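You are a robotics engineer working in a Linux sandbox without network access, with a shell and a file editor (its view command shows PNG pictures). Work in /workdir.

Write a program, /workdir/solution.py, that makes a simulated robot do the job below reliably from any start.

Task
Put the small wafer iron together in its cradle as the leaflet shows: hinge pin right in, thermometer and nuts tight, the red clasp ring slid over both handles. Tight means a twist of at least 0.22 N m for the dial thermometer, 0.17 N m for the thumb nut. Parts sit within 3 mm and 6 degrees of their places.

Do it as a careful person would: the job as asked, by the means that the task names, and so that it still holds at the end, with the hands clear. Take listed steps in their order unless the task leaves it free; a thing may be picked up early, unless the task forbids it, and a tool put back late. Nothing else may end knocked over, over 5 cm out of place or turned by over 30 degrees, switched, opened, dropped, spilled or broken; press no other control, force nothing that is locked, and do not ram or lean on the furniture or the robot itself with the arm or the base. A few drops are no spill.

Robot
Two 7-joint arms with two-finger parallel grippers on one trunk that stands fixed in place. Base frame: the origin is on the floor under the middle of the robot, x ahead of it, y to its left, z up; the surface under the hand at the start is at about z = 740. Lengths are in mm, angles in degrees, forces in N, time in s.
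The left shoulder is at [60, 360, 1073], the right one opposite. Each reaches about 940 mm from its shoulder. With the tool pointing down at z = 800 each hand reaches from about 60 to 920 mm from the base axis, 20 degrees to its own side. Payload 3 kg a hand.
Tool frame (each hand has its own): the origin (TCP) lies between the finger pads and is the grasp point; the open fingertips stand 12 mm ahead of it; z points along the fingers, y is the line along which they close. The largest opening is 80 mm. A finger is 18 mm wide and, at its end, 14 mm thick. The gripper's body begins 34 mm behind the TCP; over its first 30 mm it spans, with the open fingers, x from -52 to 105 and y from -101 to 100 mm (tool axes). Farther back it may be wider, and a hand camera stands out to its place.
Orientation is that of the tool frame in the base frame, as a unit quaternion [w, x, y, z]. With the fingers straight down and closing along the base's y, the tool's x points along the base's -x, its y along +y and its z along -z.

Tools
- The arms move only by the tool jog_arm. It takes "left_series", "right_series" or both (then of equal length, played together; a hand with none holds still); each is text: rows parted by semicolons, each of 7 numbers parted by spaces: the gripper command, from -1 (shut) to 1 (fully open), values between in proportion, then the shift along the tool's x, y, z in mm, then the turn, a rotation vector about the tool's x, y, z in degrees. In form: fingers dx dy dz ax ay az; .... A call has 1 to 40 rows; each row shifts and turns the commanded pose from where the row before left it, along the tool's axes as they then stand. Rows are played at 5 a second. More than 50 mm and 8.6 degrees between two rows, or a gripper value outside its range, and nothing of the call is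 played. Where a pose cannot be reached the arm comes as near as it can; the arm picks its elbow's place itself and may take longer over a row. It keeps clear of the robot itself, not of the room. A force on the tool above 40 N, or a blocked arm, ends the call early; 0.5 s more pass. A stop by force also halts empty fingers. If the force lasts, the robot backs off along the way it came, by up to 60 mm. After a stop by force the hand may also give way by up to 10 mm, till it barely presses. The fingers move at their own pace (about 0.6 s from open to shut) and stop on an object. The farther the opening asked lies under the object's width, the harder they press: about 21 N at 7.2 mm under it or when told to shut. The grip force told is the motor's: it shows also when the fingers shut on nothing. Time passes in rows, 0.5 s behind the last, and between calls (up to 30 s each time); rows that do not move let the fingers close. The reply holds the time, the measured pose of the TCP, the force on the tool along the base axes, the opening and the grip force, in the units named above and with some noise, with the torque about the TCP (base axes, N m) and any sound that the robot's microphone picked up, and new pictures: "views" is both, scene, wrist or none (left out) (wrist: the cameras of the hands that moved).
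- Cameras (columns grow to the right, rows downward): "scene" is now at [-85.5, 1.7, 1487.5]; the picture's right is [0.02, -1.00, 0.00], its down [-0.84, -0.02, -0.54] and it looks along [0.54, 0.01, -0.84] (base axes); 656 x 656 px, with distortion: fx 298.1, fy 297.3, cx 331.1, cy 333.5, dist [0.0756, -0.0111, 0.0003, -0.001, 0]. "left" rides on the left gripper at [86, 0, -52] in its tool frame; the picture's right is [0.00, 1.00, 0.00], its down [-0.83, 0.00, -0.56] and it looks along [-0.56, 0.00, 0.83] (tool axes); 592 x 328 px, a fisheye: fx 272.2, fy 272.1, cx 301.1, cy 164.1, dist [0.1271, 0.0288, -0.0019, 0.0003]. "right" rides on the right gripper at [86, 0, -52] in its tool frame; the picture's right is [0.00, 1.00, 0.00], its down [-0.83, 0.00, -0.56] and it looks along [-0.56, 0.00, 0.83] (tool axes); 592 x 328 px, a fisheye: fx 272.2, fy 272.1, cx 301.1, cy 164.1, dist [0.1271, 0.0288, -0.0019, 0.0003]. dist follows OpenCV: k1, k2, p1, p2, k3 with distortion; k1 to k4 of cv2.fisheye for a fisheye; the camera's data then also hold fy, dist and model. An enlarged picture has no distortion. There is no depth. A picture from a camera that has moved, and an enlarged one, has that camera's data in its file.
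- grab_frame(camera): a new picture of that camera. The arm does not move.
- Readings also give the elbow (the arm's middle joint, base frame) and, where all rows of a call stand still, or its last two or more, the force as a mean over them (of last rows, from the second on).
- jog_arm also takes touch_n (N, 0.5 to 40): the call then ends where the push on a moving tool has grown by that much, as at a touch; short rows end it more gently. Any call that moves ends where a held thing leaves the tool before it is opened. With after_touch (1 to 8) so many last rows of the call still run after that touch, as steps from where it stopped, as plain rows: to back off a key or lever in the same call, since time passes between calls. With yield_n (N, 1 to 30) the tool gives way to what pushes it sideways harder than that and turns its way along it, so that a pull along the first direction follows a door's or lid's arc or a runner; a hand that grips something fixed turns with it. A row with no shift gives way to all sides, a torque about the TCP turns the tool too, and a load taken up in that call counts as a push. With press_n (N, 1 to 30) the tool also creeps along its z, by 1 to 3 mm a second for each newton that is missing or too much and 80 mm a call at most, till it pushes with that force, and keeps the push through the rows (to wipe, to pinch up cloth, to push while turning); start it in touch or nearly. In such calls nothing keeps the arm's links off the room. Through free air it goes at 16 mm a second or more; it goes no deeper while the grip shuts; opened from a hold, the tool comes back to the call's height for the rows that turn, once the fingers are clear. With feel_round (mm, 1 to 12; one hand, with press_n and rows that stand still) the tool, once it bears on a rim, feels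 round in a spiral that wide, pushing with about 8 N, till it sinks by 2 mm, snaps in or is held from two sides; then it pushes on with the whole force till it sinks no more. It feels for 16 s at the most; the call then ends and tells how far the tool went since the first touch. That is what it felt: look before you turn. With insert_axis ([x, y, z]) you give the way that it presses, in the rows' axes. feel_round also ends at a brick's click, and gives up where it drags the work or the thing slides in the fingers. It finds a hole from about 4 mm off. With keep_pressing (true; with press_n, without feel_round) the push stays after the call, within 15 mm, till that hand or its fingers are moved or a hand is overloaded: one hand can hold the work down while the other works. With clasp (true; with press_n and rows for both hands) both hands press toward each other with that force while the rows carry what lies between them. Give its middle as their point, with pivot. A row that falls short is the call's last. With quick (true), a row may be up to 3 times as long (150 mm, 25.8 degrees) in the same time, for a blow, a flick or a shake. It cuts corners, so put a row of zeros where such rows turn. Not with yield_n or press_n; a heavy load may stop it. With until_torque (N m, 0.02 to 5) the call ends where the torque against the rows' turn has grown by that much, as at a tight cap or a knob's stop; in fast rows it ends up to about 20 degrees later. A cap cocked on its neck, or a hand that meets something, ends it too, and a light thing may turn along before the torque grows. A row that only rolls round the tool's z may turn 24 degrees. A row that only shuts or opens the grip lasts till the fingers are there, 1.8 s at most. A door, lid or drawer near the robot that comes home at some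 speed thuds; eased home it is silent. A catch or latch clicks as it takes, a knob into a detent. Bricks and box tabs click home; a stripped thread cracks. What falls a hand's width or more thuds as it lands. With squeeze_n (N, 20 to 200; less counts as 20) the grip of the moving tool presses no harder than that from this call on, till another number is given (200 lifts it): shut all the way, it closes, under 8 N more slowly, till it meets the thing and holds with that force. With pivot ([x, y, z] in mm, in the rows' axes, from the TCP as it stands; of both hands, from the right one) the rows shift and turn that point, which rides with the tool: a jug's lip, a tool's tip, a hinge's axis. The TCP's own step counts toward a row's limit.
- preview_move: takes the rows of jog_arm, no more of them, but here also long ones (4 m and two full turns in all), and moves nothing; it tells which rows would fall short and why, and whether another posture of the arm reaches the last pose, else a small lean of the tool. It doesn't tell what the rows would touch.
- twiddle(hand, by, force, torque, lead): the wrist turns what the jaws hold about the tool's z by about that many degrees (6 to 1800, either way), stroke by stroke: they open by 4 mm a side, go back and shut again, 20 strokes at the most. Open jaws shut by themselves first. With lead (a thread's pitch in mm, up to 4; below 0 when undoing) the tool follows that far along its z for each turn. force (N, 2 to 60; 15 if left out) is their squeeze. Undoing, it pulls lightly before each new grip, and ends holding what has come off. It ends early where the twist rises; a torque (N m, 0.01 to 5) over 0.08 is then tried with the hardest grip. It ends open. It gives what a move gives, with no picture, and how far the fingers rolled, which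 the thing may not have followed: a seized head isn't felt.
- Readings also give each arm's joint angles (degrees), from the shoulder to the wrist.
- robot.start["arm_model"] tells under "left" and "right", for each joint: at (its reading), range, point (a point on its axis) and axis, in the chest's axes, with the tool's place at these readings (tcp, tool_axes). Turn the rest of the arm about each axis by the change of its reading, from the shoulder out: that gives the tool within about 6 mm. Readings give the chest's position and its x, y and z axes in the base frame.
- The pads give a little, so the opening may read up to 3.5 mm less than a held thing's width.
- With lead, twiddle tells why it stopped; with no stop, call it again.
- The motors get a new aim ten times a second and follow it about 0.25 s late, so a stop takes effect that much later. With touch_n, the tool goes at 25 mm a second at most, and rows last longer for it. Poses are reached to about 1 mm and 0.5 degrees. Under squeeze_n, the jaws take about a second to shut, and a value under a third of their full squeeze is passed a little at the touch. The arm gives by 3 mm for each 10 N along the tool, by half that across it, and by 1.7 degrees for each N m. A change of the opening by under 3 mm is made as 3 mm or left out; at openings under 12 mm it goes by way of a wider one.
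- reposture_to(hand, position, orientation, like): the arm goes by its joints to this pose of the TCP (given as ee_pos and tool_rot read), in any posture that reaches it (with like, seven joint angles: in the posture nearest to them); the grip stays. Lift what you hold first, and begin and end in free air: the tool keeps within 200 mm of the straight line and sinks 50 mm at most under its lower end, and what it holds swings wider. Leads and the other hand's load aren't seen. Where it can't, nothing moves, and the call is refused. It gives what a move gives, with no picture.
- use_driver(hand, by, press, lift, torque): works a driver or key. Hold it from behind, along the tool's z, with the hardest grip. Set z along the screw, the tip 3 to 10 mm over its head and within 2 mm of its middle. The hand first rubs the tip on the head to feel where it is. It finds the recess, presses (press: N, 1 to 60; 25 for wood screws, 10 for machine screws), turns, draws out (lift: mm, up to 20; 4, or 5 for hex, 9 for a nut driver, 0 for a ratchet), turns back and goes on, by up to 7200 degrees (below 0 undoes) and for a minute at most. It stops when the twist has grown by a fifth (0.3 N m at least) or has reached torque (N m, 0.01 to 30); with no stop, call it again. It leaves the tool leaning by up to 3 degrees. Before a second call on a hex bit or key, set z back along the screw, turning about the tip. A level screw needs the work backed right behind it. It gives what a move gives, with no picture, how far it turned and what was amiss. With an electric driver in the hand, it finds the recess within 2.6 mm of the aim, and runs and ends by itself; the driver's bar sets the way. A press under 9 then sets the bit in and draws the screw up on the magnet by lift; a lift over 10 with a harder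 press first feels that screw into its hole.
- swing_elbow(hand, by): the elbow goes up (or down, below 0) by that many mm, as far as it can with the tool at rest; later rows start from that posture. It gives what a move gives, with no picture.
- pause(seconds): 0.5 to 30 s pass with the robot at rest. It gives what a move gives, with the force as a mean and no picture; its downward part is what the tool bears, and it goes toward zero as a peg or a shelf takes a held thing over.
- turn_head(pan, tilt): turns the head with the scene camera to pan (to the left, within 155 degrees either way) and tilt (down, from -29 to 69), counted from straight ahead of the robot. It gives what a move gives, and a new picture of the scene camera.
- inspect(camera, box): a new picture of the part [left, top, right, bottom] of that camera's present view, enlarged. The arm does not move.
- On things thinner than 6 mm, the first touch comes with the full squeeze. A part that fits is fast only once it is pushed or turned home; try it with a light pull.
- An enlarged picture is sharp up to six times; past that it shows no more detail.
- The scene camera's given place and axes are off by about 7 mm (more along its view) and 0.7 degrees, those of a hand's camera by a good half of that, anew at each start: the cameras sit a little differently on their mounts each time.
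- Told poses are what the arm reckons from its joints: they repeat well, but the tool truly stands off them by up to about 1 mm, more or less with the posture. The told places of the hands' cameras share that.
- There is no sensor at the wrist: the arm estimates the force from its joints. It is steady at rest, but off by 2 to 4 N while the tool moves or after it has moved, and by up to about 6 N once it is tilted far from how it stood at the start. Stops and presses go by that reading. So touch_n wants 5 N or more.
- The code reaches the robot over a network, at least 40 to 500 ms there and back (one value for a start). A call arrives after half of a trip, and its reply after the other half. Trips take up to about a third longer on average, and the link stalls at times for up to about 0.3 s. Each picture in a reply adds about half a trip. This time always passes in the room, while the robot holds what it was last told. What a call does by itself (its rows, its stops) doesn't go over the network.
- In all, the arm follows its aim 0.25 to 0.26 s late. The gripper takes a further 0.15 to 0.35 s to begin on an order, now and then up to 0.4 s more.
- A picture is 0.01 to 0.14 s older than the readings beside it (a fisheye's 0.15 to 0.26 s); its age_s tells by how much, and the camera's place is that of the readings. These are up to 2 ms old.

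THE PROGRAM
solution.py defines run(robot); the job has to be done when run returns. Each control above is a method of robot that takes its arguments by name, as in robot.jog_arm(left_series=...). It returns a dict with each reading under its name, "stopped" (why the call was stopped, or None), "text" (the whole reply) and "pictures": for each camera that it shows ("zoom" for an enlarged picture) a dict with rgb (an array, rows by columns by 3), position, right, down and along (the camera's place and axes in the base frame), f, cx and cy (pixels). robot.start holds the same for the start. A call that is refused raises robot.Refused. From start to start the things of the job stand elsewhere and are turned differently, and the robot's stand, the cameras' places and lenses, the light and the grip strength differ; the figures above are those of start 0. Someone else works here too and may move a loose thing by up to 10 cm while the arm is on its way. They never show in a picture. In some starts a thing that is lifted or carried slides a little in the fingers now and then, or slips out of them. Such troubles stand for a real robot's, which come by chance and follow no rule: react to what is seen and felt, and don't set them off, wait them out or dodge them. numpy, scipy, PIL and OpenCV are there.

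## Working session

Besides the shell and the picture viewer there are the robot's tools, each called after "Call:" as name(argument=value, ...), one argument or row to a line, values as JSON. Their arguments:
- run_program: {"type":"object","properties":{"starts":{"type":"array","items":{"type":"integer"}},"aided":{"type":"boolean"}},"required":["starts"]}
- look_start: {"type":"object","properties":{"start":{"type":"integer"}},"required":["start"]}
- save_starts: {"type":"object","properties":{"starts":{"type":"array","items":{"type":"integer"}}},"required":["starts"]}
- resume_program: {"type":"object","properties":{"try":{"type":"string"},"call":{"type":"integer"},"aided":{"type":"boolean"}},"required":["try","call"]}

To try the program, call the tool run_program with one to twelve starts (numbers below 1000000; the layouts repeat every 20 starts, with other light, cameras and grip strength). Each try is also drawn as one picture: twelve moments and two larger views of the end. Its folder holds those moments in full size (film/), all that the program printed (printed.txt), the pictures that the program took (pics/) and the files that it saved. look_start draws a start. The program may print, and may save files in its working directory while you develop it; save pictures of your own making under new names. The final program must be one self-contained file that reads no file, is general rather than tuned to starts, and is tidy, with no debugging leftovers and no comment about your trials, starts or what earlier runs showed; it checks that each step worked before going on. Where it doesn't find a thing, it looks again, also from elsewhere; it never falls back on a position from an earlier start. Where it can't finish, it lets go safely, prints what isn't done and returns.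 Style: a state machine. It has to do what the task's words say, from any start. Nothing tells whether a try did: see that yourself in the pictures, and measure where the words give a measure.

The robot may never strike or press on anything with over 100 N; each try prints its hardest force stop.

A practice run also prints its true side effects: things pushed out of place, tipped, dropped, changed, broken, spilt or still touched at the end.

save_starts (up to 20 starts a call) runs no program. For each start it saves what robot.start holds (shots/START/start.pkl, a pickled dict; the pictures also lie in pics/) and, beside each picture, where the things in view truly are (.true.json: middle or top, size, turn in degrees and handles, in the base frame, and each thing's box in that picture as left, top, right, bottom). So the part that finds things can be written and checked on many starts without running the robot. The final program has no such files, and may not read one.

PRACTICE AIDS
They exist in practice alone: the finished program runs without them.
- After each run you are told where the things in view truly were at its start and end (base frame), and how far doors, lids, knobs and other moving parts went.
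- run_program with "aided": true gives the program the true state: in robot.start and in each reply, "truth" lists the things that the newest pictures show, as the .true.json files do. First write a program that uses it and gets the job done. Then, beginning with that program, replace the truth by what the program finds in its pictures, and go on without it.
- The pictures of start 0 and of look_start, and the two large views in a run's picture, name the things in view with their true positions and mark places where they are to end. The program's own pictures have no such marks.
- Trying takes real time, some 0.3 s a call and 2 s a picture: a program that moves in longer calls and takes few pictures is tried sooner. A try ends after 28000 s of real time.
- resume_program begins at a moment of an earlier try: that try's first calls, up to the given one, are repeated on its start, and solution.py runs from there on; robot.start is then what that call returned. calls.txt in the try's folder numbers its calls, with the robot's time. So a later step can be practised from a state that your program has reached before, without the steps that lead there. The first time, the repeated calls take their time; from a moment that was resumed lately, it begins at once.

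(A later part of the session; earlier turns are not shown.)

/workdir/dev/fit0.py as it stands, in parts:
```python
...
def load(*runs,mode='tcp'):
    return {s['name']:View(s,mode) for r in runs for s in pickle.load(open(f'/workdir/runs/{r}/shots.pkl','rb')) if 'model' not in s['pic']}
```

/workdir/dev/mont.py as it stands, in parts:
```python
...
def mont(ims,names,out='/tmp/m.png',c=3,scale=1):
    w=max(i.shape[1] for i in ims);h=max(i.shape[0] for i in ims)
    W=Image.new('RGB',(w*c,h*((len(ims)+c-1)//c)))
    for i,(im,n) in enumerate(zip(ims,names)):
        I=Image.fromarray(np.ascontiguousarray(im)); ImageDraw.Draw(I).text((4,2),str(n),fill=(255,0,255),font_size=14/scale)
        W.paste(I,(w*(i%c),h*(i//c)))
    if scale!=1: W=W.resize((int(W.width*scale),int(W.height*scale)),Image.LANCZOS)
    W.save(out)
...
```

```bash
cd /workdir; ls; ls src dev runs; wc -l src/*; cat dev/build.sh; cat src/10_geometry.py src/20_shapes.py
```

```text
dev
pics
runs
shots
solution.py
src
start0
dev:
ba.py
build.sh
d1.py
e1.py
e2.py
e3.py
e4.py
e5.py
explib.py
fit0.py
g1.py
g2.py
g3.py
lower.pkl
mont.py
sol.py

runs:
002_start0
003_start0
004_start0
005_start0
006_start0
007_start16
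008_start22
008_start26
008_start28
008_start31
008_start34
008_start35

src:
10_geometry.py
20_shapes.py
30_models.py
40_views.py
50_arm.py
   90 src/10_geometry.py
   97 src/20_shapes.py
   32 src/30_models.py
   94 src/40_views.py
  118 src/50_arm.py
  431 total
#!/bin/bash
# usage: build.sh [extra files appended]
cd /workdir; cat src/*.py > solution.py; for f in "$@"; do echo >> solution.py; cat dev/$f >> solution.py; done
cat src/*.py > dev/sol.py
python3 -c "import ast;ast.parse(open('/workdir/solution.py').read())"
import itertools

import cv2
import numpy as np
from scipy.spatial.transform import Rotation

TABLE = 740.0
UP = np.array([0.0, 0.0, 1.0])
inv = np.linalg.inv
norm = np.linalg.norm


# ---------------------------------------------------------------- geometry

def unit(v):
    v = np.asarray(v, float)
    return v / np.maximum(norm(v, axis=-1, keepdims=True), 1e-12)


def pose(shift=(0, 0, 0), turn=(0, 0, 0)):
    """A 4 x 4 pose from a shift and a rotation vector in degrees."""
    T = np.eye(4)
    T[:3, :3] = Rotation.from_rotvec(np.radians(turn)).as_matrix()
    T[:3, 3] = shift
    return T


def frame(origin, x, z):
    """The pose at origin whose z axis is z and whose x axis lies nearest to x."""
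    T = pose(origin)
    z = unit(z)
    y = unit(np.cross(z, x))
    T[:3, :3] = np.column_stack([np.cross(y, z), y, z])
    return T


def apply(T, points):
    return np.asarray(points, float) @ T[:3, :3].T + T[:3, 3]


def placed(T, origin):
    """T's orientation at another origin."""
    T = T.copy()
    T[:3, 3] = origin
    return T


def shifted(T, shift):
    return placed(T, T[:3, 3] + shift)


def raised(T, by):
    return shifted(T, by * UP)


def nudged(T, twist):
    """T shifted and turned about its own origin, both along the parent's axes."""
    return placed(pose(turn=twist[3:]) @ T, T[:3, 3] + twist[:3])


def rotation_of(T):
    return np.degrees(Rotation.from_matrix(T[:3, :3]).as_rotvec())


def angle_between(a, b):
    return np.degrees(np.arccos(np.clip(unit(a) @ unit(b), -1, 1)))


def bearing(v):
    return np.degrees(np.arctan2(v[1], v[0]))


def heading(degrees):
    return np.array([np.cos(np.radians(degrees)), np.sin(np.radians(degrees)), 0.0])


def wrap(degrees):
    return (degrees + 180) % 360 - 180


def hand_pose(origin, yaw=0.0, lean=0.0):
    """Fingers down. At yaw 0 the camera is on the robot's side; a positive lean lifts it."""
    return pose(origin, (0, 0, yaw)) @ pose(turn=(0, 180 + lean, 0))


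def yaw_and_swing(T):
    """Splits a tool's orientation into a yaw and the tilt that follows it."""
    x, y, z, w = Rotation.from_matrix(T[:3, :3] @ np.diag([-1, 1, -1])).as_quat()
    yaw = 2 * np.degrees(np.arctan2(z, w))
    return wrap(yaw), rotation_of(inv(hand_pose((0, 0, 0), yaw)) @ T)


# ---------------------------------------------------------------- shapes

class Shape:
    """Points along a thing's edges, each with its tangent and the normals of the two faces that
    meet there, and the convex solids (as half spaces) that the thing is made of."""

    def __init__(self, points, tangents, faces, creases, solids=()):
        self.points, self.tangents, self.faces, self.creases = points, tangents, faces, creases
        self.solids = list(solids)

    def __add__(self, other):
        return Shape(np.concatenate([self.points, other.points]),
                     np.concatenate([self.tangents, other.tangents]),
                     np.concatenate([self.faces, other.faces]),
                     np.concatenate([self.creases, other.creases]), self.solids + other.solids)

    def at(self, T):
        R, shift = T[:3, :3], T[:3, 3]
        return Shape(apply(T, self.points), self.tangents @ R.T, self.faces @ R.T, self.creases,
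                     [(n @ R.T, d + n @ R.T @ shift) for n, d in self.solids])

    def unseen(self):
        """The same solids, which hide what is behind them, with no edges of their own."""
        return Shape(self.points[:0], self.tangents[:0], self.faces[:0], self.creases[:0], self.solids)

    def hides(self, points, eye):
        hidden = np.zeros(len(points), bool)
        for normals, offsets in self.solids:
            outside = points @ normals.T - offsets + 0.15
            rate = (eye - points) @ normals.T
            crossing = -outside / np.where(abs(rate) < 1e-9, 1e-9, rate)
            hidden |= (np.where(rate <= -1e-9, crossing, 0).max(1, initial=0)
                       < np.where(rate > -1e-9, crossing, 1).min(1, initial=1))
        return hidden

    def visible(self, eye):
        """Indices of the edge points that show as an outline or a crease from eye."""
        facing = np.einsum('nkj,nj->nk', self.faces, eye - self.points) > 0
        index = np.flatnonzero((facing[:, 0] != facing[:, 1]) | (facing.all(1) & self.creases))
        return index[~self.hides(self.points[index], eye)]


def loft(rings, pitch, creases=()):
    """A convex solid through level rings of corners, sampled about every pitch mm."""
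    V = np.array(rings, float)
    W = np.roll(V, -1, 1)
    side = unit(np.cross(W[:-1] - V[:-1] + W[1:] - V[1:], V[1:] - V[:-1]))
    cap = np.broadcast_to(UP, V[:1].shape)
    layers = np.concatenate([-cap, side, cap])
    edges = []
    for k, i in np.ndindex(V.shape[:2]):
        edges.append((V[k, i], W[k, i], layers[k, i], layers[k + 1, i], k in creases))
        if k + 1 < len(V):
            edges.append((V[k, i], V[k + 1, i], side[k, i - 1], side[k, i], False))
    samples = []
    for a, b, first, second, crease in edges:
        count = max(1, round(norm(b - a) / pitch))
        samples += [(a + (b - a) * (j + 0.5) / count, unit(b - a), (first, second), crease)
                    for j in range(count)]
    normals = np.concatenate([side.reshape(-1, 3), [-UP, UP]])
    offsets = np.r_[(side * V[:-1]).sum(2).ravel(), -V[0, 0, 2], V[-1, 0, 2]]
    return Shape(*map(np.array, zip(*samples)), [(normals, offsets)])


def circle(radius, z, count):
    a = np.arange(count) * 2 * np.pi / count
    return np.column_stack([radius * np.cos(a), radius * np.sin(a), np.full(count, z)])


def lathe(profile, pitch, creases=()):
    """A turned solid from (radius, z) pairs."""
    count = int(np.clip(2 * np.pi * max(r for r, _ in profile) / pitch, 16, 96))
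    swell = 1 / np.cos(np.pi / count)
    return loft([circle(r * swell, z, count) for r, z in profile], pitch, creases)


def prism(outline, z0, z1, pitch, creases=()):
    return loft([[(x, y, z) for x, y in outline] for z in (z0, z1)], pitch, creases)


def box(x0, x1, y0, y1, z0, z1, pitch=3.0, creases=()):
    return prism([(x0, y0), (x1, y0), (x1, y1), (x0, y1)], z0, z1, pitch, creases)


def rounded(x0, x1, half, r):
    corners = [(x1 - r, r - half), (x1 - r, half - r), (x0 + r, half - r), (x0 + r, r - half)]
    return [corner + r * heading(90 * (k - 1) + a)[:2]
            for k, corner in enumerate(corners) for a in (0, 30, 60, 90)]


def rim(radius, z, facing=1, count=24):
    """A circle that shows on a face, such as the mouth of a hole."""
    points = circle(radius, z, count)
    return Shape(points, unit(np.cross(UP, points)), np.tile(facing * UP, (count, 2, 1)),
                 np.ones(count, bool))
```

```bash
cd /workdir; cat src/30_models.py src/40_views.py src/50_arm.py; cat dev/d1.py; cat dev/mont.py
```

```text
# The iron's frame: origin under the middle of the lower half, x along the handles, z up.
HINGE = np.array([-94.0, 0.0, 20.4])


def tongue(half, z0, z1):
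    return prism([(230, -half), (259, -half), (265.7, -5.2), (265.7, 5.2), (259, half), (230, half)],
                 z0, z1, 2.5)


def lower_shape():
    shape = lathe([(71.6, 2.5), (71.6, 12.6)], 4.5, creases=[1]) + rim(66.8, 12.6, count=48)
    shape += box(-104.3, -66, -21.8, 21.8, 0, 7, 2.5) + box(66, 120, -11, 11, 6, 9.5)
    shape += tongue(7.4, 3.1, 11.2)
    lug = lathe([(7.9, 14), (8.9, 15), (8.9, 20.8), (7.9, 21.8)], 2)
    for side in (-90, 90):
        shape += lug.at(pose(HINGE, (side, 0, 0)))
    sleeve = [[(x, y, z) for x, y in rounded(119.5 + i, 234.5 - i, 14 - i, 3.2 - i)]
              for i, z in [(2.5, 0), (0.7, 0.7), (0, 2.5), (0, 10.2), (0.7, 12), (2.5, 12.7)]]
    return shape + loft(sleeve, 4)


def cradle_shape():
    shape = box(-82, 80, -82, 82, -24, 0) + box(80, 203, -29, 29, -24, 0)
    for a in (45, 135, 225, 315):
        shape += box(72, 83, -15, 15, 0, 9).at(pose(turn=(0, 0, a)))
    return shape + box(163, 193, 14.5, 26, 0, 8) + box(163, 193, -26, -14.5, 0, 8)


CRADLE = cradle_shape()
LOWER = lower_shape() + CRADLE.unseen()


# ---------------------------------------------------------------- pictures

class View:
    """An enlarged picture and the pose of the camera that took it."""

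    def __init__(self, picture, camera, tool=None, scale=1.0):
        self.rgb = picture['rgb']
        self.f = picture['f'] * scale
        self.centre = np.array([picture['cx'], picture['cy']])
        self.camera, self.tool = camera, tool
        self.eye = camera[:3, 3]
        logs = np.log(cv2.GaussianBlur(self.rgb.astype(np.float32), (0, 0), 0.8) + 30)
        red, green, blue = cv2.split(logs)
        self.tones = cv2.merge([(red + green + blue) / 3, 1.5 * (red - blue), 1.5 * (red - green)])

    def pixels(self, points, to_camera):
        q = apply(to_camera, points)
        return q[..., :2] / np.maximum(q[..., 2:], 1.0) * self.f + self.centre

    def project(self, points):
        return self.pixels(points, inv(self.camera))

    def inside(self, pixels, margin=4):
        return ((pixels > margin) & (pixels < len(self.rgb) - 1 - margin)).all(-1)

    def on_level(self, pixel, z):
        ray = self.camera[:3, :3] @ np.r_[(pixel - self.centre) / self.f, 1]
        return self.eye + ray * (z - self.eye[2]) / ray[2]

    def outline(self, shape, to_camera):
        """The shape's visible edge points: indices, pixels, unit normals and pixels per mm."""
        index = shape.visible(inv(to_camera)[:3, 3])
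        index = index[self.inside(self.pixels(shape.points[index], to_camera))]
        points = shape.points[index]
        pixels = self.pixels(points, to_camera)
        along = unit(self.pixels(points + 0.1 * shape.tangents[index], to_camera) - pixels)
        return index, pixels, along[:, ::-1] * [1, -1], self.f / apply(to_camera, points)[:, 2]

    def edges_near(self, pixels, normals, reach):
        """Offset to the likeliest edge along each normal within reach pixels, and its clarity."""
        steps = np.arange(-int(reach) - 2, int(reach) + 2.1, 0.5)
        profile = 0
        for aside in (-2, 0, 2):
            xy = (pixels + aside * normals[:, ::-1] * [1, -1])[:, None] + normals[:, None] * steps[:, None]
            profile = profile + cv2.remap(self.tones, xy.astype(np.float32), None, cv2.INTER_LINEAR,
                                          borderMode=cv2.BORDER_REPLICATE) / 3
        slope = norm(profile[:, 4:] - profile[:, :-4], axis=2)
        before, here, after = slope[:, :-2], slope[:, 1:-1], slope[:, 2:]
        steps = steps[3:-3]
        merit = (here >= before) * (here > after) * np.sqrt(here) * np.exp(-1.4 * (steps / reach) ** 2)
        best = np.arange(len(pixels)), merit.argmax(1)
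        a, b, c = before[best], here[best], after[best]
        offset = steps[best[1]] + 0.25 * np.clip((a - c) / np.minimum(a - 2 * b + c, -1e-9), -2, 2)
        return offset, np.clip((b - 0.025) / 0.08, 0, 1) * (merit[best] > 0)


def adjust(shape, views, to_camera, spread, reaches):
    """Finds the parameters, each expected within its spread of zero, with which
    to_camera(parameters, view) lays the shape on the edges in the views.
    Gives them with the share of the shape's outline that then lies on an edge."""
    spread = np.maximum(spread, 1e-4)
    x = np.zeros(len(spread))
    for reach in reaches:
        gaps, weights, slopes, blur = [], [], [], []
        for view in views:
            index, pixels, normals, scale = view.outline(shape, to_camera(x, view))
            if len(index) == 0:
                continue
            offset, clarity = view.edges_near(pixels, normals, max(3, reach * np.median(scale)))
            moved = [view.pixels(shape.points[index], to_camera(x + step, view)) - pixels
                     for step in 0.01 * np.eye(len(x))]
            slopes.append(np.einsum('knj,nj->nk', moved, normals) * 100 / scale[:, None])
            gaps.append(offset / scale)
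            weights.append(clarity)
            blur.append(np.maximum(0.3, 1 / scale))
        if not gaps:
            return x, 0.0
        gaps, weights, slopes, blur = map(np.concatenate, (gaps, weights, slopes, blur))
        step = np.zeros(len(x))
        for _ in range(6):
            miss = gaps - slopes @ step
            trust = weights / (1 + (miss / np.maximum(0.3 * reach, 0.5 * blur)) ** 2) / (2 * blur) ** 2
            step = np.linalg.solve(slopes.T @ (slopes * trust[:, None]) + np.diag(spread ** -2),
                                   slopes.T @ (trust * gaps) - x / spread ** 2)
        x += step
    return x, float(np.mean(weights / (1 + ((gaps - slopes @ step) / blur) ** 4)))


def refine(shape, views, guess, spread, reaches=(3, 2, 1.2, 0.7, 0.5)):
    """The pose near guess that fits the views, and how well it does."""
    twist, match = adjust(shape, views, lambda x, view: inv(view.camera) @ nudged(guess, x), spread, reaches)
    return nudged(guess, twist), match


# ---------------------------------------------------------------- arms and cameras

class Trouble(Exception):
    """The step in hand did not work out; the state machine decides what follows."""


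MOUNT = frame((86.4, 0, -52.1), (0, 1, 0), (-0.5622, 0, 0.827))


def camera_pose(picture):
    return frame(picture['position'], picture['right'], picture['along'])


def enlarge(robot, name, lens, camera, point, span):
    """An enlarged picture about span mm wide around point."""
    x, y, depth = apply(inv(camera), point)
    ends = np.array([[x - span / 2, y], [x + span / 2, y]]) / max(depth, 20)
    radius = norm(ends, axis=1, keepdims=True) + 1e-9
    bent = np.arctan(radius) if lens.get('model') == 'fisheye' else radius
    k1, k2 = lens.get('dist', (0, 0))[:2]
    ends *= bent * (1 + k1 * bent ** 2 + k2 * bent ** 4) / radius
    (left, v0), (right, v1) = ends * lens['f'] + [lens['cx'], lens['cy']]
    rows, columns = lens['rgb'].shape[:2]
    left = int(np.clip(left, 0, columns - 40))
    right = int(np.clip(right, left + 40, columns))
    middle = int(np.clip((v0 + v1) / 2, 8, rows - 8))
    return robot.inspect(camera=name, box=[left, middle - 8, right, middle + 8])['pictures']['zoom']


class Arm:
    """One arm with its gripper and camera. It keeps track of the commanded pose, from which rows count."""

    def __init__(self, robot, side):
        self.robot, self.side = robot, side
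        self.sign = 1 if side == 'left' else -1
        self.shoulder = np.array([60.0, 360.0 * self.sign, 1073.0])
        self.lens = robot.start['pictures'][side]
        self.mount, self.focus = MOUNT, 1.0
        self.read(robot.start)
        self.aim, self.opening = self.tcp, self.width

    def read(self, reply):
        w, x, y, z = reply[self.side + '_tool_rot']
        self.tcp = pose(reply[self.side + '_ee_pos'], Rotation.from_quat([x, y, z, w]).as_rotvec(degrees=True))
        self.force = np.array(reply[self.side + '_wrist_force'])
        self.torque = np.array(reply[self.side + '_wrist_torque'])
        self.width = reply[self.side + '_width']
        return reply

    def twist_at(self, T):
        """The yaw of T counted from the middle of the wrist's range, and that middle."""
        middle = bearing(T[:3, 3] - self.shoulder) - 45 * self.sign
        return wrap(yaw_and_swing(T)[0] - middle), middle

    def stretch(self, T):
        """How far the wrist has to be from the shoulder for the tool to stand at T."""
        flange = apply(T, (0, 0, -207)) - self.shoulder
        along = flange @ T[:3, 2]
        return np.hypot(norm(flange - along * T[:3, 2]) - 88, along)

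    def reaches(self, T):
        return 260 < self.stretch(T) < 700 and abs(self.twist_at(T)[0]) < 148

    def way(self, start, goal, step, turn):
        """Poses from start to goal that keep the wrist within its range."""
        yaws = [sum(self.twist_at(T)) for T in (start, goal)]
        swings = [yaw_and_swing(T)[1] for T in (start, goal)]
        shift = goal[:3, 3] - start[:3, 3]
        degrees = np.hypot(yaws[1] - yaws[0], norm(swings[1] - swings[0])) * 1.1
        count = int(np.ceil(max(norm(shift) / step, degrees / turn, 1)))
        return [hand_pose(start[:3, 3] + s * shift, yaws[0] + s * (yaws[1] - yaws[0]))
                @ pose(turn=swings[0] + s * (swings[1] - swings[0]))
                for s in np.arange(1, count + 1) / count]

    def play(self, poses, **options):
        """Runs through the poses. Gives why that was stopped, or None."""
        for first in range(0, len(poses), 40):
            part = poses[first:first + 40]
            steps = [inv(a) @ b for a, b in zip([self.aim] + part, part)]
            rows = '; '.join(' '.join(f'{v:.4f}' for v in (self.opening / 40 - 1, *S[:3, 3], *rotation_of(S)))
                             for S in steps)
            reply = self.read(self.robot.jog_arm(**{self.side + '_series': rows}, **options))
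            astray = norm(self.tcp[:3, 3] - part[-1][:3, 3]) > 6
            self.aim = self.tcp if reply['stopped'] or astray or 'press_n' in options else part[-1]
            if reply['stopped']:
                return reply['stopped']
        return None

    def move(self, *goals, step=40.0, turn=8.0):
        """Moves through free air by way of the goals and settles at the last."""
        poses = []
        for start, goal in zip((self.aim,) + goals, goals):
            poses += self.way(start, goal, step, turn)
        stopped = self.play(poses + poses[-1:])
        if stopped or norm(self.tcp[:3, 3] - goals[-1][:3, 3]) > 6:
            raise Trouble(f'the {self.side} arm did not get through: {stopped or "out of reach"}')

    def feel(self, goal, force, step=1.5):
        """Creeps toward goal until a touch. Gives how many mm were left to go."""
        self.play(self.way(self.aim, goal, step, 2.0), touch_n=force)
        return norm(self.tcp[:3, 3] - goal[:3, 3])

    def set_opening(self, width):
        self.opening = float(np.clip(width, 0, 80))
        self.play([self.aim])

    def look(self, point, span):
        picture = enlarge(self.robot, self.side, self.lens, self.tcp @ self.mount, point, span)
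        tool = placed(camera_pose(picture) @ inv(MOUNT), self.tcp[:3, 3])
        return View(picture, tool @ self.mount, tool, self.focus)


def viewpoint(point, distance, yaw=0.0, slant=30.0, lean=0.0):
    """The tool pose from which the hand camera sees point at a distance, slant degrees off the tool's axis."""
    sight = MOUNT[:3, 3] + distance * np.array([-np.sin(np.radians(slant)), 0, np.cos(np.radians(slant))])
    return hand_pose(point, yaw, lean) @ pose(-sight)
import pickle
def run(robot):
    L,R=Arm(robot,'left'),Arm(robot,'right'); D={}; truth={}
    def keep(n,v): D[n]=dict(rgb=v.rgb,f=v.f,cx=v.centre[0],cy=v.centre[1],camera=v.camera,tool=v.tool)
    def note(r):
        for t in r.get('truth',[]):
            if 'size' in t: truth[(t['name'],tuple(t['centre']))]=t
    note(robot.start)
    for a in (L,R): a.move(hand_pose((380,560*a.sign,1050)))
    r=robot.turn_head(pan=0,tilt=48); note(r); lens=r['pictures']['scene']; cam=camera_pose(lens)
    def scene(n,p,s):
        z=enlarge(robot,'scene',lens,cam,p,s); keep(n,View(z,camera_pose(z)))
    scene('wide',(620,0,780),1300)
    get=lambda n:[t for (m,c),t in truth.items() if m==n]
    X,Y,_=get('small iron lower half')[0]['centre']; Y+=81
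    scene('sr',(X-70,Y-290,745),640); scene('sl',(X-70,Y+170,745),640)
    I=pose((X,Y,764),(0,0,-90))
    for a in (L,R):
        s=a.side[0]; base=15*-a.sign
        for i,(p,d,yaw,sl,span) in enumerate([((70,0,10),300,base,25,460),((0,0,10),220,base+65,30,260),((0,0,10),220,base-65,30,260),
                                              ((-75,0,10) if a is L else (235,0,10),150,0,46,110),((0,0,10),190,base,14,190)]):
            P=apply(I,p); T=viewpoint(P,d,yaw,sl)
            if not a.reaches(T): print('far',s,i,round(a.stretch(T))); continue
            a.move(raised(a.aim,max(0,900-a.aim[2,3])),raised(T,max(0,900-T[2,3])),T); keep(f'c{s}{i}',a.look(P,span))
        names=['upper baking plate','heat cover'] if a is L else ['hinge pin','dial thermometer','heat spacer','handle grip','thumb nut','clasp ring']
        for n in names:
            for j,t in enumerate(get(n)):
                P=np.array(t['centre'],float); big=n=='upper baking plate'
                d=330 if big else 200
                for sl in (32,40,46):
                    T=viewpoint(P,d,0,sl)
                    if a.reaches(T): break
                else: print('far',n); continue
                a.move(raised(a.aim,max(0,900-a.aim[2,3])),raised(T,max(0,900-T[2,3])),T); keep(f'{n}{j}',a.look(P,480 if big else 200))
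                if n in('heat spacer','thumb nut','clasp ring','hinge pin','dial thermometer'): keep(f'{n}{j}z',a.look(P,90))
        a.move(raised(a.aim,max(0,900-a.aim[2,3])),hand_pose((380,560*a.sign,1050)))
    D['truth']=truth
    pickle.dump(D,open('data.pkl','wb'))
import sys,pickle,numpy as np
from PIL import Image,ImageDraw
def mont(ims,names,out='/tmp/m.png',c=3,scale=1):
    w=max(i.shape[1] for i in ims);h=max(i.shape[0] for i in ims)
    W=Image.new('RGB',(w*c,h*((len(ims)+c-1)//c)))
    for i,(im,n) in enumerate(zip(ims,names)):
        I=Image.fromarray(np.ascontiguousarray(im)); ImageDraw.Draw(I).text((4,2),str(n),fill=(255,0,255),font_size=14/scale)
        W.paste(I,(w*(i%c),h*(i//c)))
    if scale!=1: W=W.resize((int(W.width*scale),int(W.height*scale)),Image.LANCZOS)
    W.save(out)
def gam(im,g=0.6): return (255*(im/255.)**g).astype(np.uint8)
if __name__=='__main__':
    import re
    S=pickle.load(open(sys.argv[1]+'/shots.pkl','rb'))
    S=[s for s in S if re.search(sys.argv[2],s['name'])]
    g=float(sys.argv[4]) if len(sys.argv)>4 else 1
    mont([gam(s['pic']['rgb'],g) for s in S],[s['name'] for s in S],c=int(sys.argv[3]),scale=float(sys.argv[5]) if len(sys.argv)>5 else 1)
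```

```bash
cd /workdir; cat > dev/dm.py <<'E'
import sys,pickle,re
sys.path.insert(0,'/workdir/dev')
from mont import *
D=pickle.load(open(sys.argv[1]+'/data.pkl','rb'))
ks=[k for k in D if k!='truth' and re.search(sys.argv[2],k)]
mont([D[k]['rgb'] for k in ks],ks,c=int(sys.argv[3]),scale=float(sys.argv[4]))
print(ks)
E
python3 dev/dm.py runs/008_start22 . 6 0.5; ls start0/pics; python3 -c "
import pickle
D=pickle.load(open('runs/008_start22/data.pkl','rb'))
for k,t in D['truth'].items(): print(t)
"
```

```text
['wide', 'sr', 'sl', 'cl0', 'cl1', 'cl2', 'cl3', 'cl4', 'upper baking plate0', 'heat cover0', 'cr0', 'cr1', 'cr2', 'cr3', 'cr4', 'hinge pin0', 'hinge pin0z', 'dial thermometer0', 'dial thermometer0z', 'heat spacer0', 'heat spacer0z', 'handle grip0', 'thumb nut0', 'thumb nut0z', 'thumb nut1', 'thumb nut1z', 'clasp ring0', 'clasp ring0z']
000_left.json
000_left.png
000_right.json
000_right.png
000_scene.json
000_scene.png
{'name': 'upper baking plate', 'centre': [402.0, 94.0, 766.0], 'size': [368.0, 143.0, 51.0], 'yaw': -93.0, 'tilt': 0, 'foot_top_z': [740.0, 791.0]}
{'name': 'hinge pin', 'centre': [412.0, -226.0, 756.0], 'size': [15.0, 15.0, 70.0], 'yaw': -88.0, 'tilt': 90, 'foot_top_z': [748.0, 763.0]}
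{'name': 'heat cover', 'centre': [599.0, 321.0, 751.0], 'size': [135.0, 135.0, 22.0], 'yaw': 147.0, 'tilt': 0, 'foot_top_z': [740.0, 762.0]}
{'name': 'handle grip', 'centre': [574.0, -353.0, 747.0], 'size': [108.0, 30.0, 14.0], 'yaw': -82.0, 'tilt': 0, 'foot_top_z': [740.0, 754.0]}
{'name': 'clasp ring', 'centre': [431.0, -516.0, 754.0], 'size': [14.0, 24.0, 27.0], 'yaw': 176.0, 'tilt': 0, 'foot_top_z': [740.0, 767.0]}
{'name': 'heat spacer', 'centre': [437.0, -149.0, 745.0], 'size': [16.0, 16.0, 10.0], 'yaw': -87.0, 'tilt': 0, 'foot_top_z': [740.0, 750.0]}
{'name': 'heat spacer', 'centre': [339.0, -385.0, 749.0], 'size': [16.0, 16.0, 10.0], 'yaw': -157.0, 'tilt': 41, 'foot_top_z': [738.0, 760.0]}
{'name': 'dial thermometer', 'centre': [689.0, -359.0, 752.0], 'size': [43.0, 43.0, 24.0], 'yaw': 32.0, 'tilt': 0, 'foot_top_z': [740.0, 764.0]}
{'name': 'thumb nut', 'centre': [455.0, -267.0, 754.0], 'size': [22.0, 22.0, 12.0], 'yaw': -12.0, 'tilt': 0, 'foot_top_z': [748.0, 760.0]}
{'name': 'thumb nut', 'centre': [518.0, -489.0, 746.0], 'size': [22.0, 22.0, 12.0], 'yaw': 9.0, 'tilt': 0, 'foot_top_z': [740.0, 752.0]}
{'name': 'iron parts board', 'centre': [417.0, -291.0, 746.0], 'size': [210.0, 150.0, 13.0], 'yaw': -88.0, 'tilt': 0, 'foot_top_z': [740.0, 753.0]}
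{'name': 'small iron lower half', 'centre': [592.0, -55.0, 779.0], 'size': [371.0, 143.0, 29.0], 'yaw': -90.0, 'tilt': 0, 'foot_top_z': [764.0, 793.0]}
{'name': 'leaflet', 'centre': [851.0, 46.0, 873.0], 'size': [420.0, 193.0, 265.0], 'yaw': -82.0, 'tilt': 0, 'foot_top_z': [740.0, 1005.0]}
{'name': 'pan support', 'centre': [622.0, 527.0, 775.0], 'size': [78.0, 4.0, 55.0], 'yaw': -90.0, 'tilt': 0, 'foot_top_z': [748.0, 803.0]}
{'name': 'pan support', 'centre': [582.0, 527.0, 775.0], 'size': [78.0, 4.0, 55.0], 'yaw': -90.0, 'tilt': 0, 'foot_top_z': [748.0, 803.0]}
{'name': 'pan support', 'centre': [662.0, 527.0, 775.0], 'size': [78.0, 4.0, 55.0], 'yaw': -90.0, 'tilt': 0, 'foot_top_z': [748.0, 803.0]}
{'name': 'gas knob', 'centre': [371.0, 585.0, 768.0], 'size': [39.0, 39.0, 29.0], 'yaw': -90.0, 'tilt': 90, 'foot_top_z': [749.0, 788.0]}
{'name': 'burner cup', 'centre': [467.0, 555.0, 766.0], 'size': [54.0, 54.0, 51.0], 'yaw': -90.0, 'tilt': 0, 'foot_top_z': [740.0, 791.0]}
{'name': 'knob rest', 'centre': [377.0, 585.0, 746.0], 'size': [60.0, 50.0, 13.0], 'yaw': -90.0, 'tilt': 0, 'foot_top_z': [740.0, 753.0]}
{'name': 'burner cap', 'centre': [412.0, 485.0, 748.0], 'size': [58.0, 58.0, 17.0], 'yaw': -90.0, 'tilt': 0, 'foot_top_z': [740.0, 757.0]}
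{'name': 'pan support', 'centre': [542.0, 527.0, 775.0], 'size': [78.0, 4.0, 55.0], 'yaw': -90.0, 'tilt': 0, 'foot_top_z': [748.0, 803.0]}
```

View /tmp/m.png

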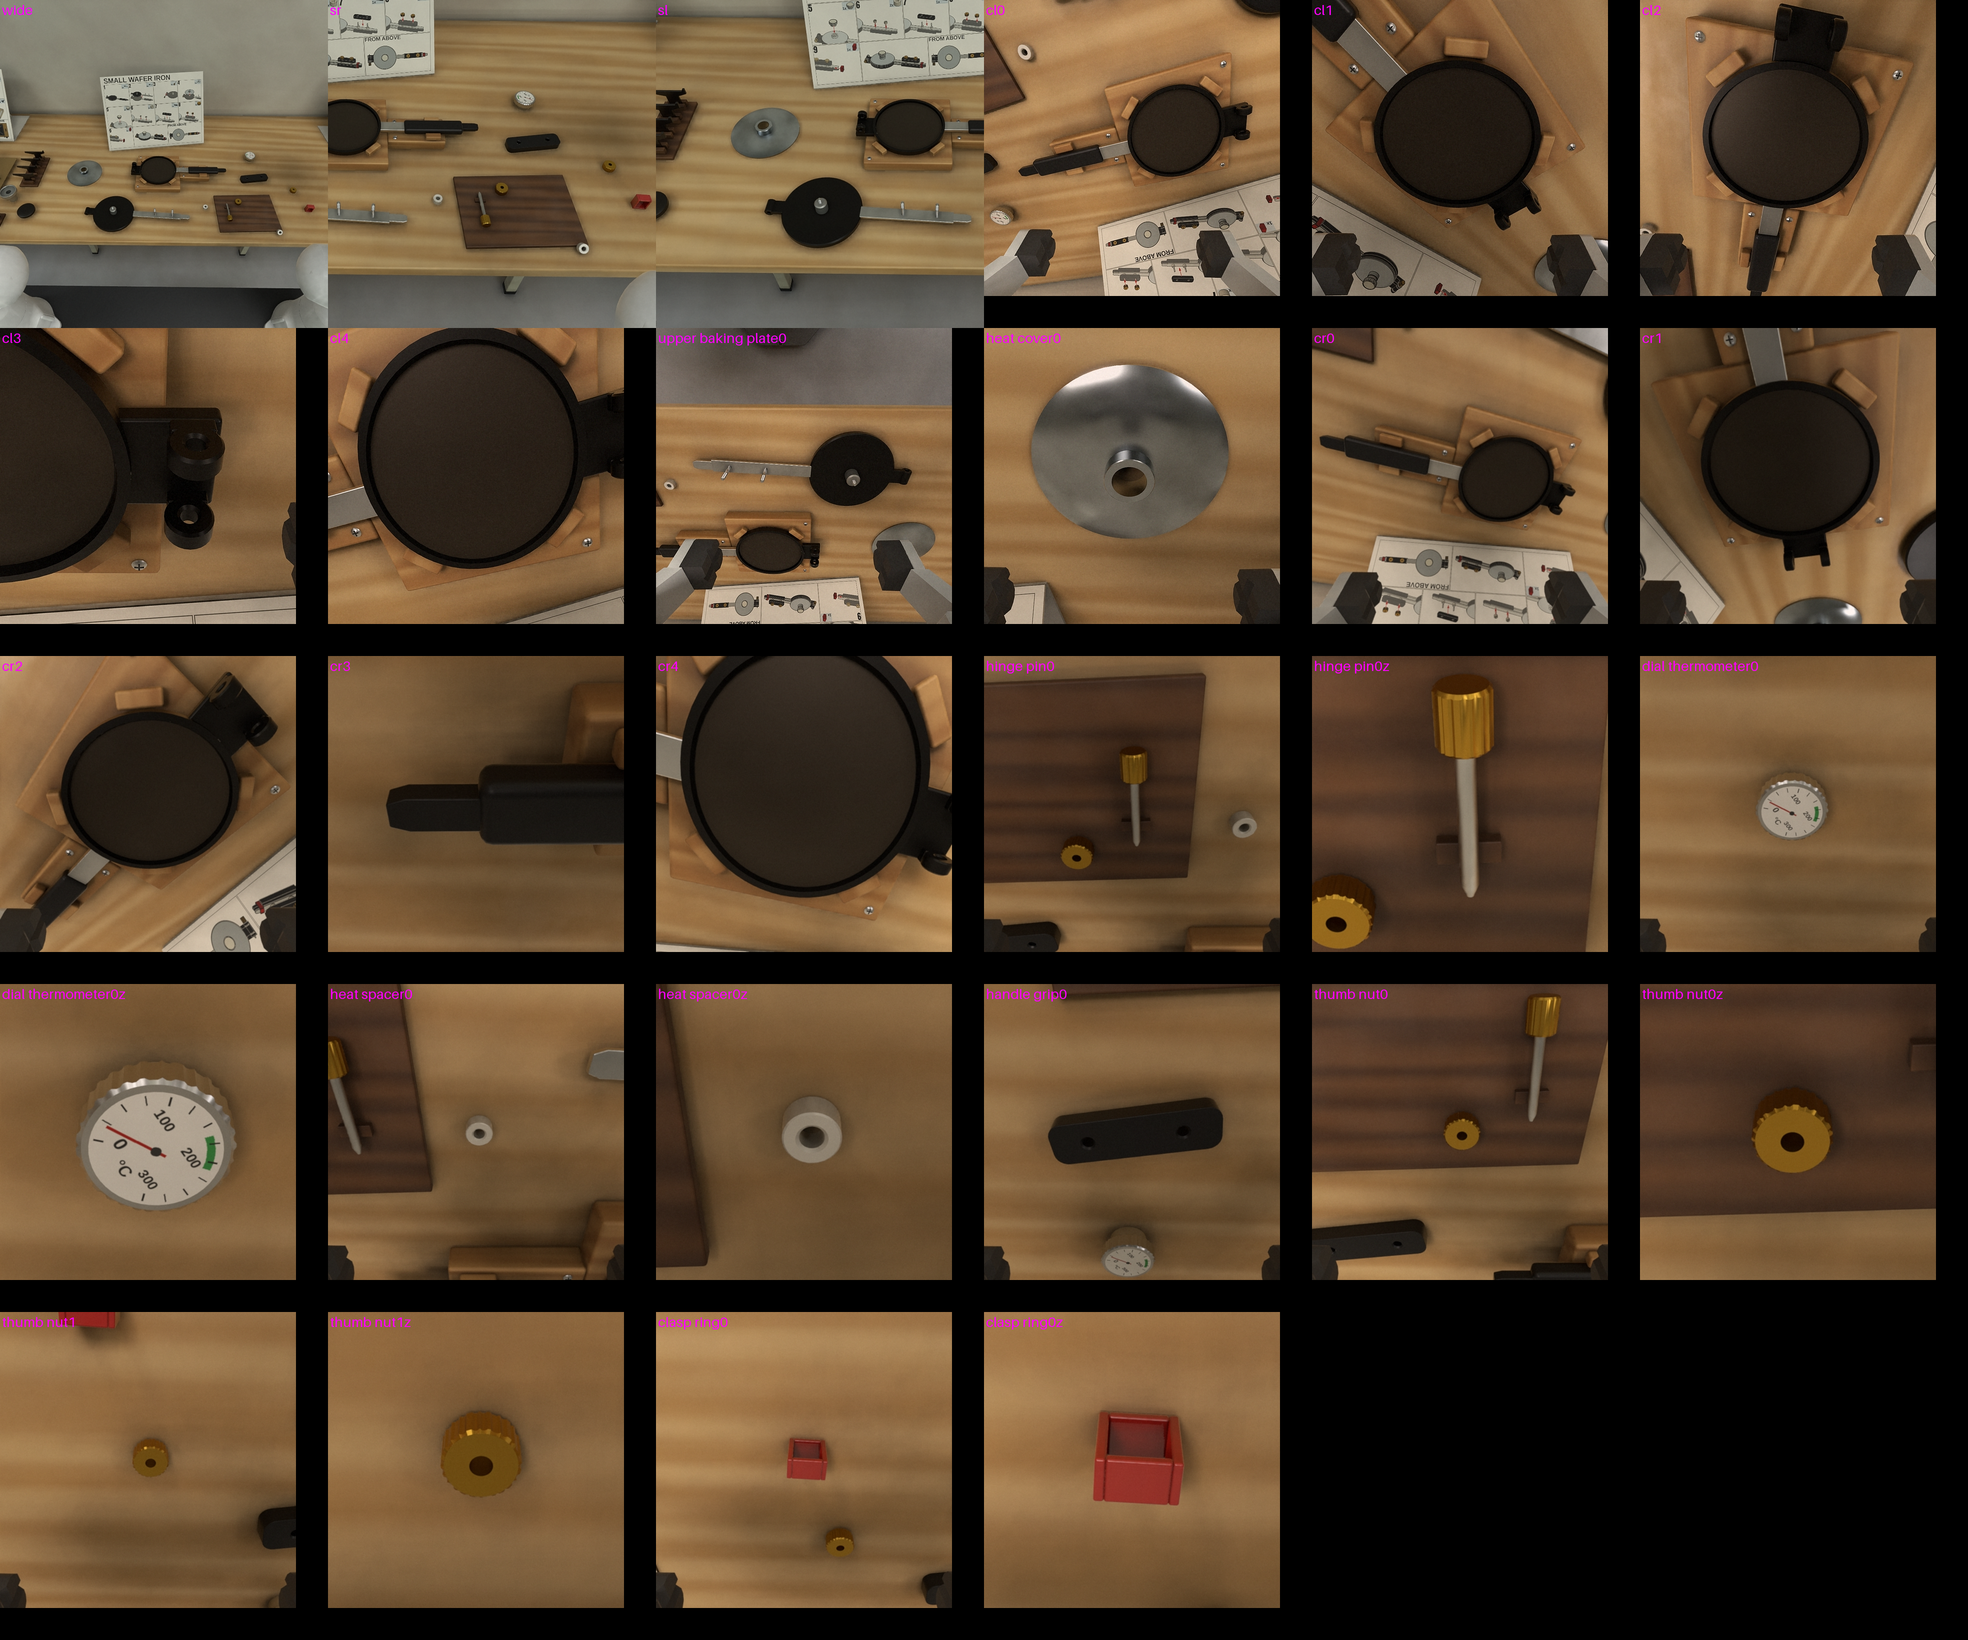

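```bash
cd /workdir; python3 - <<'E'
import sys,pickle
sys.path.insert(0,'dev')
from mont import *
ims=[];ns=[]
for s in (26,28,31,34,35):
    D=pickle.load(open(f'runs/008_start{s}/data.pkl','rb'))
    for k in ('wide','sl','sr'): ims.append(D[k]['rgb']); ns.append(f'{s}{k}')
mont(ims,ns,c=3,scale=0.62)
E
```

```text
(no output)
```

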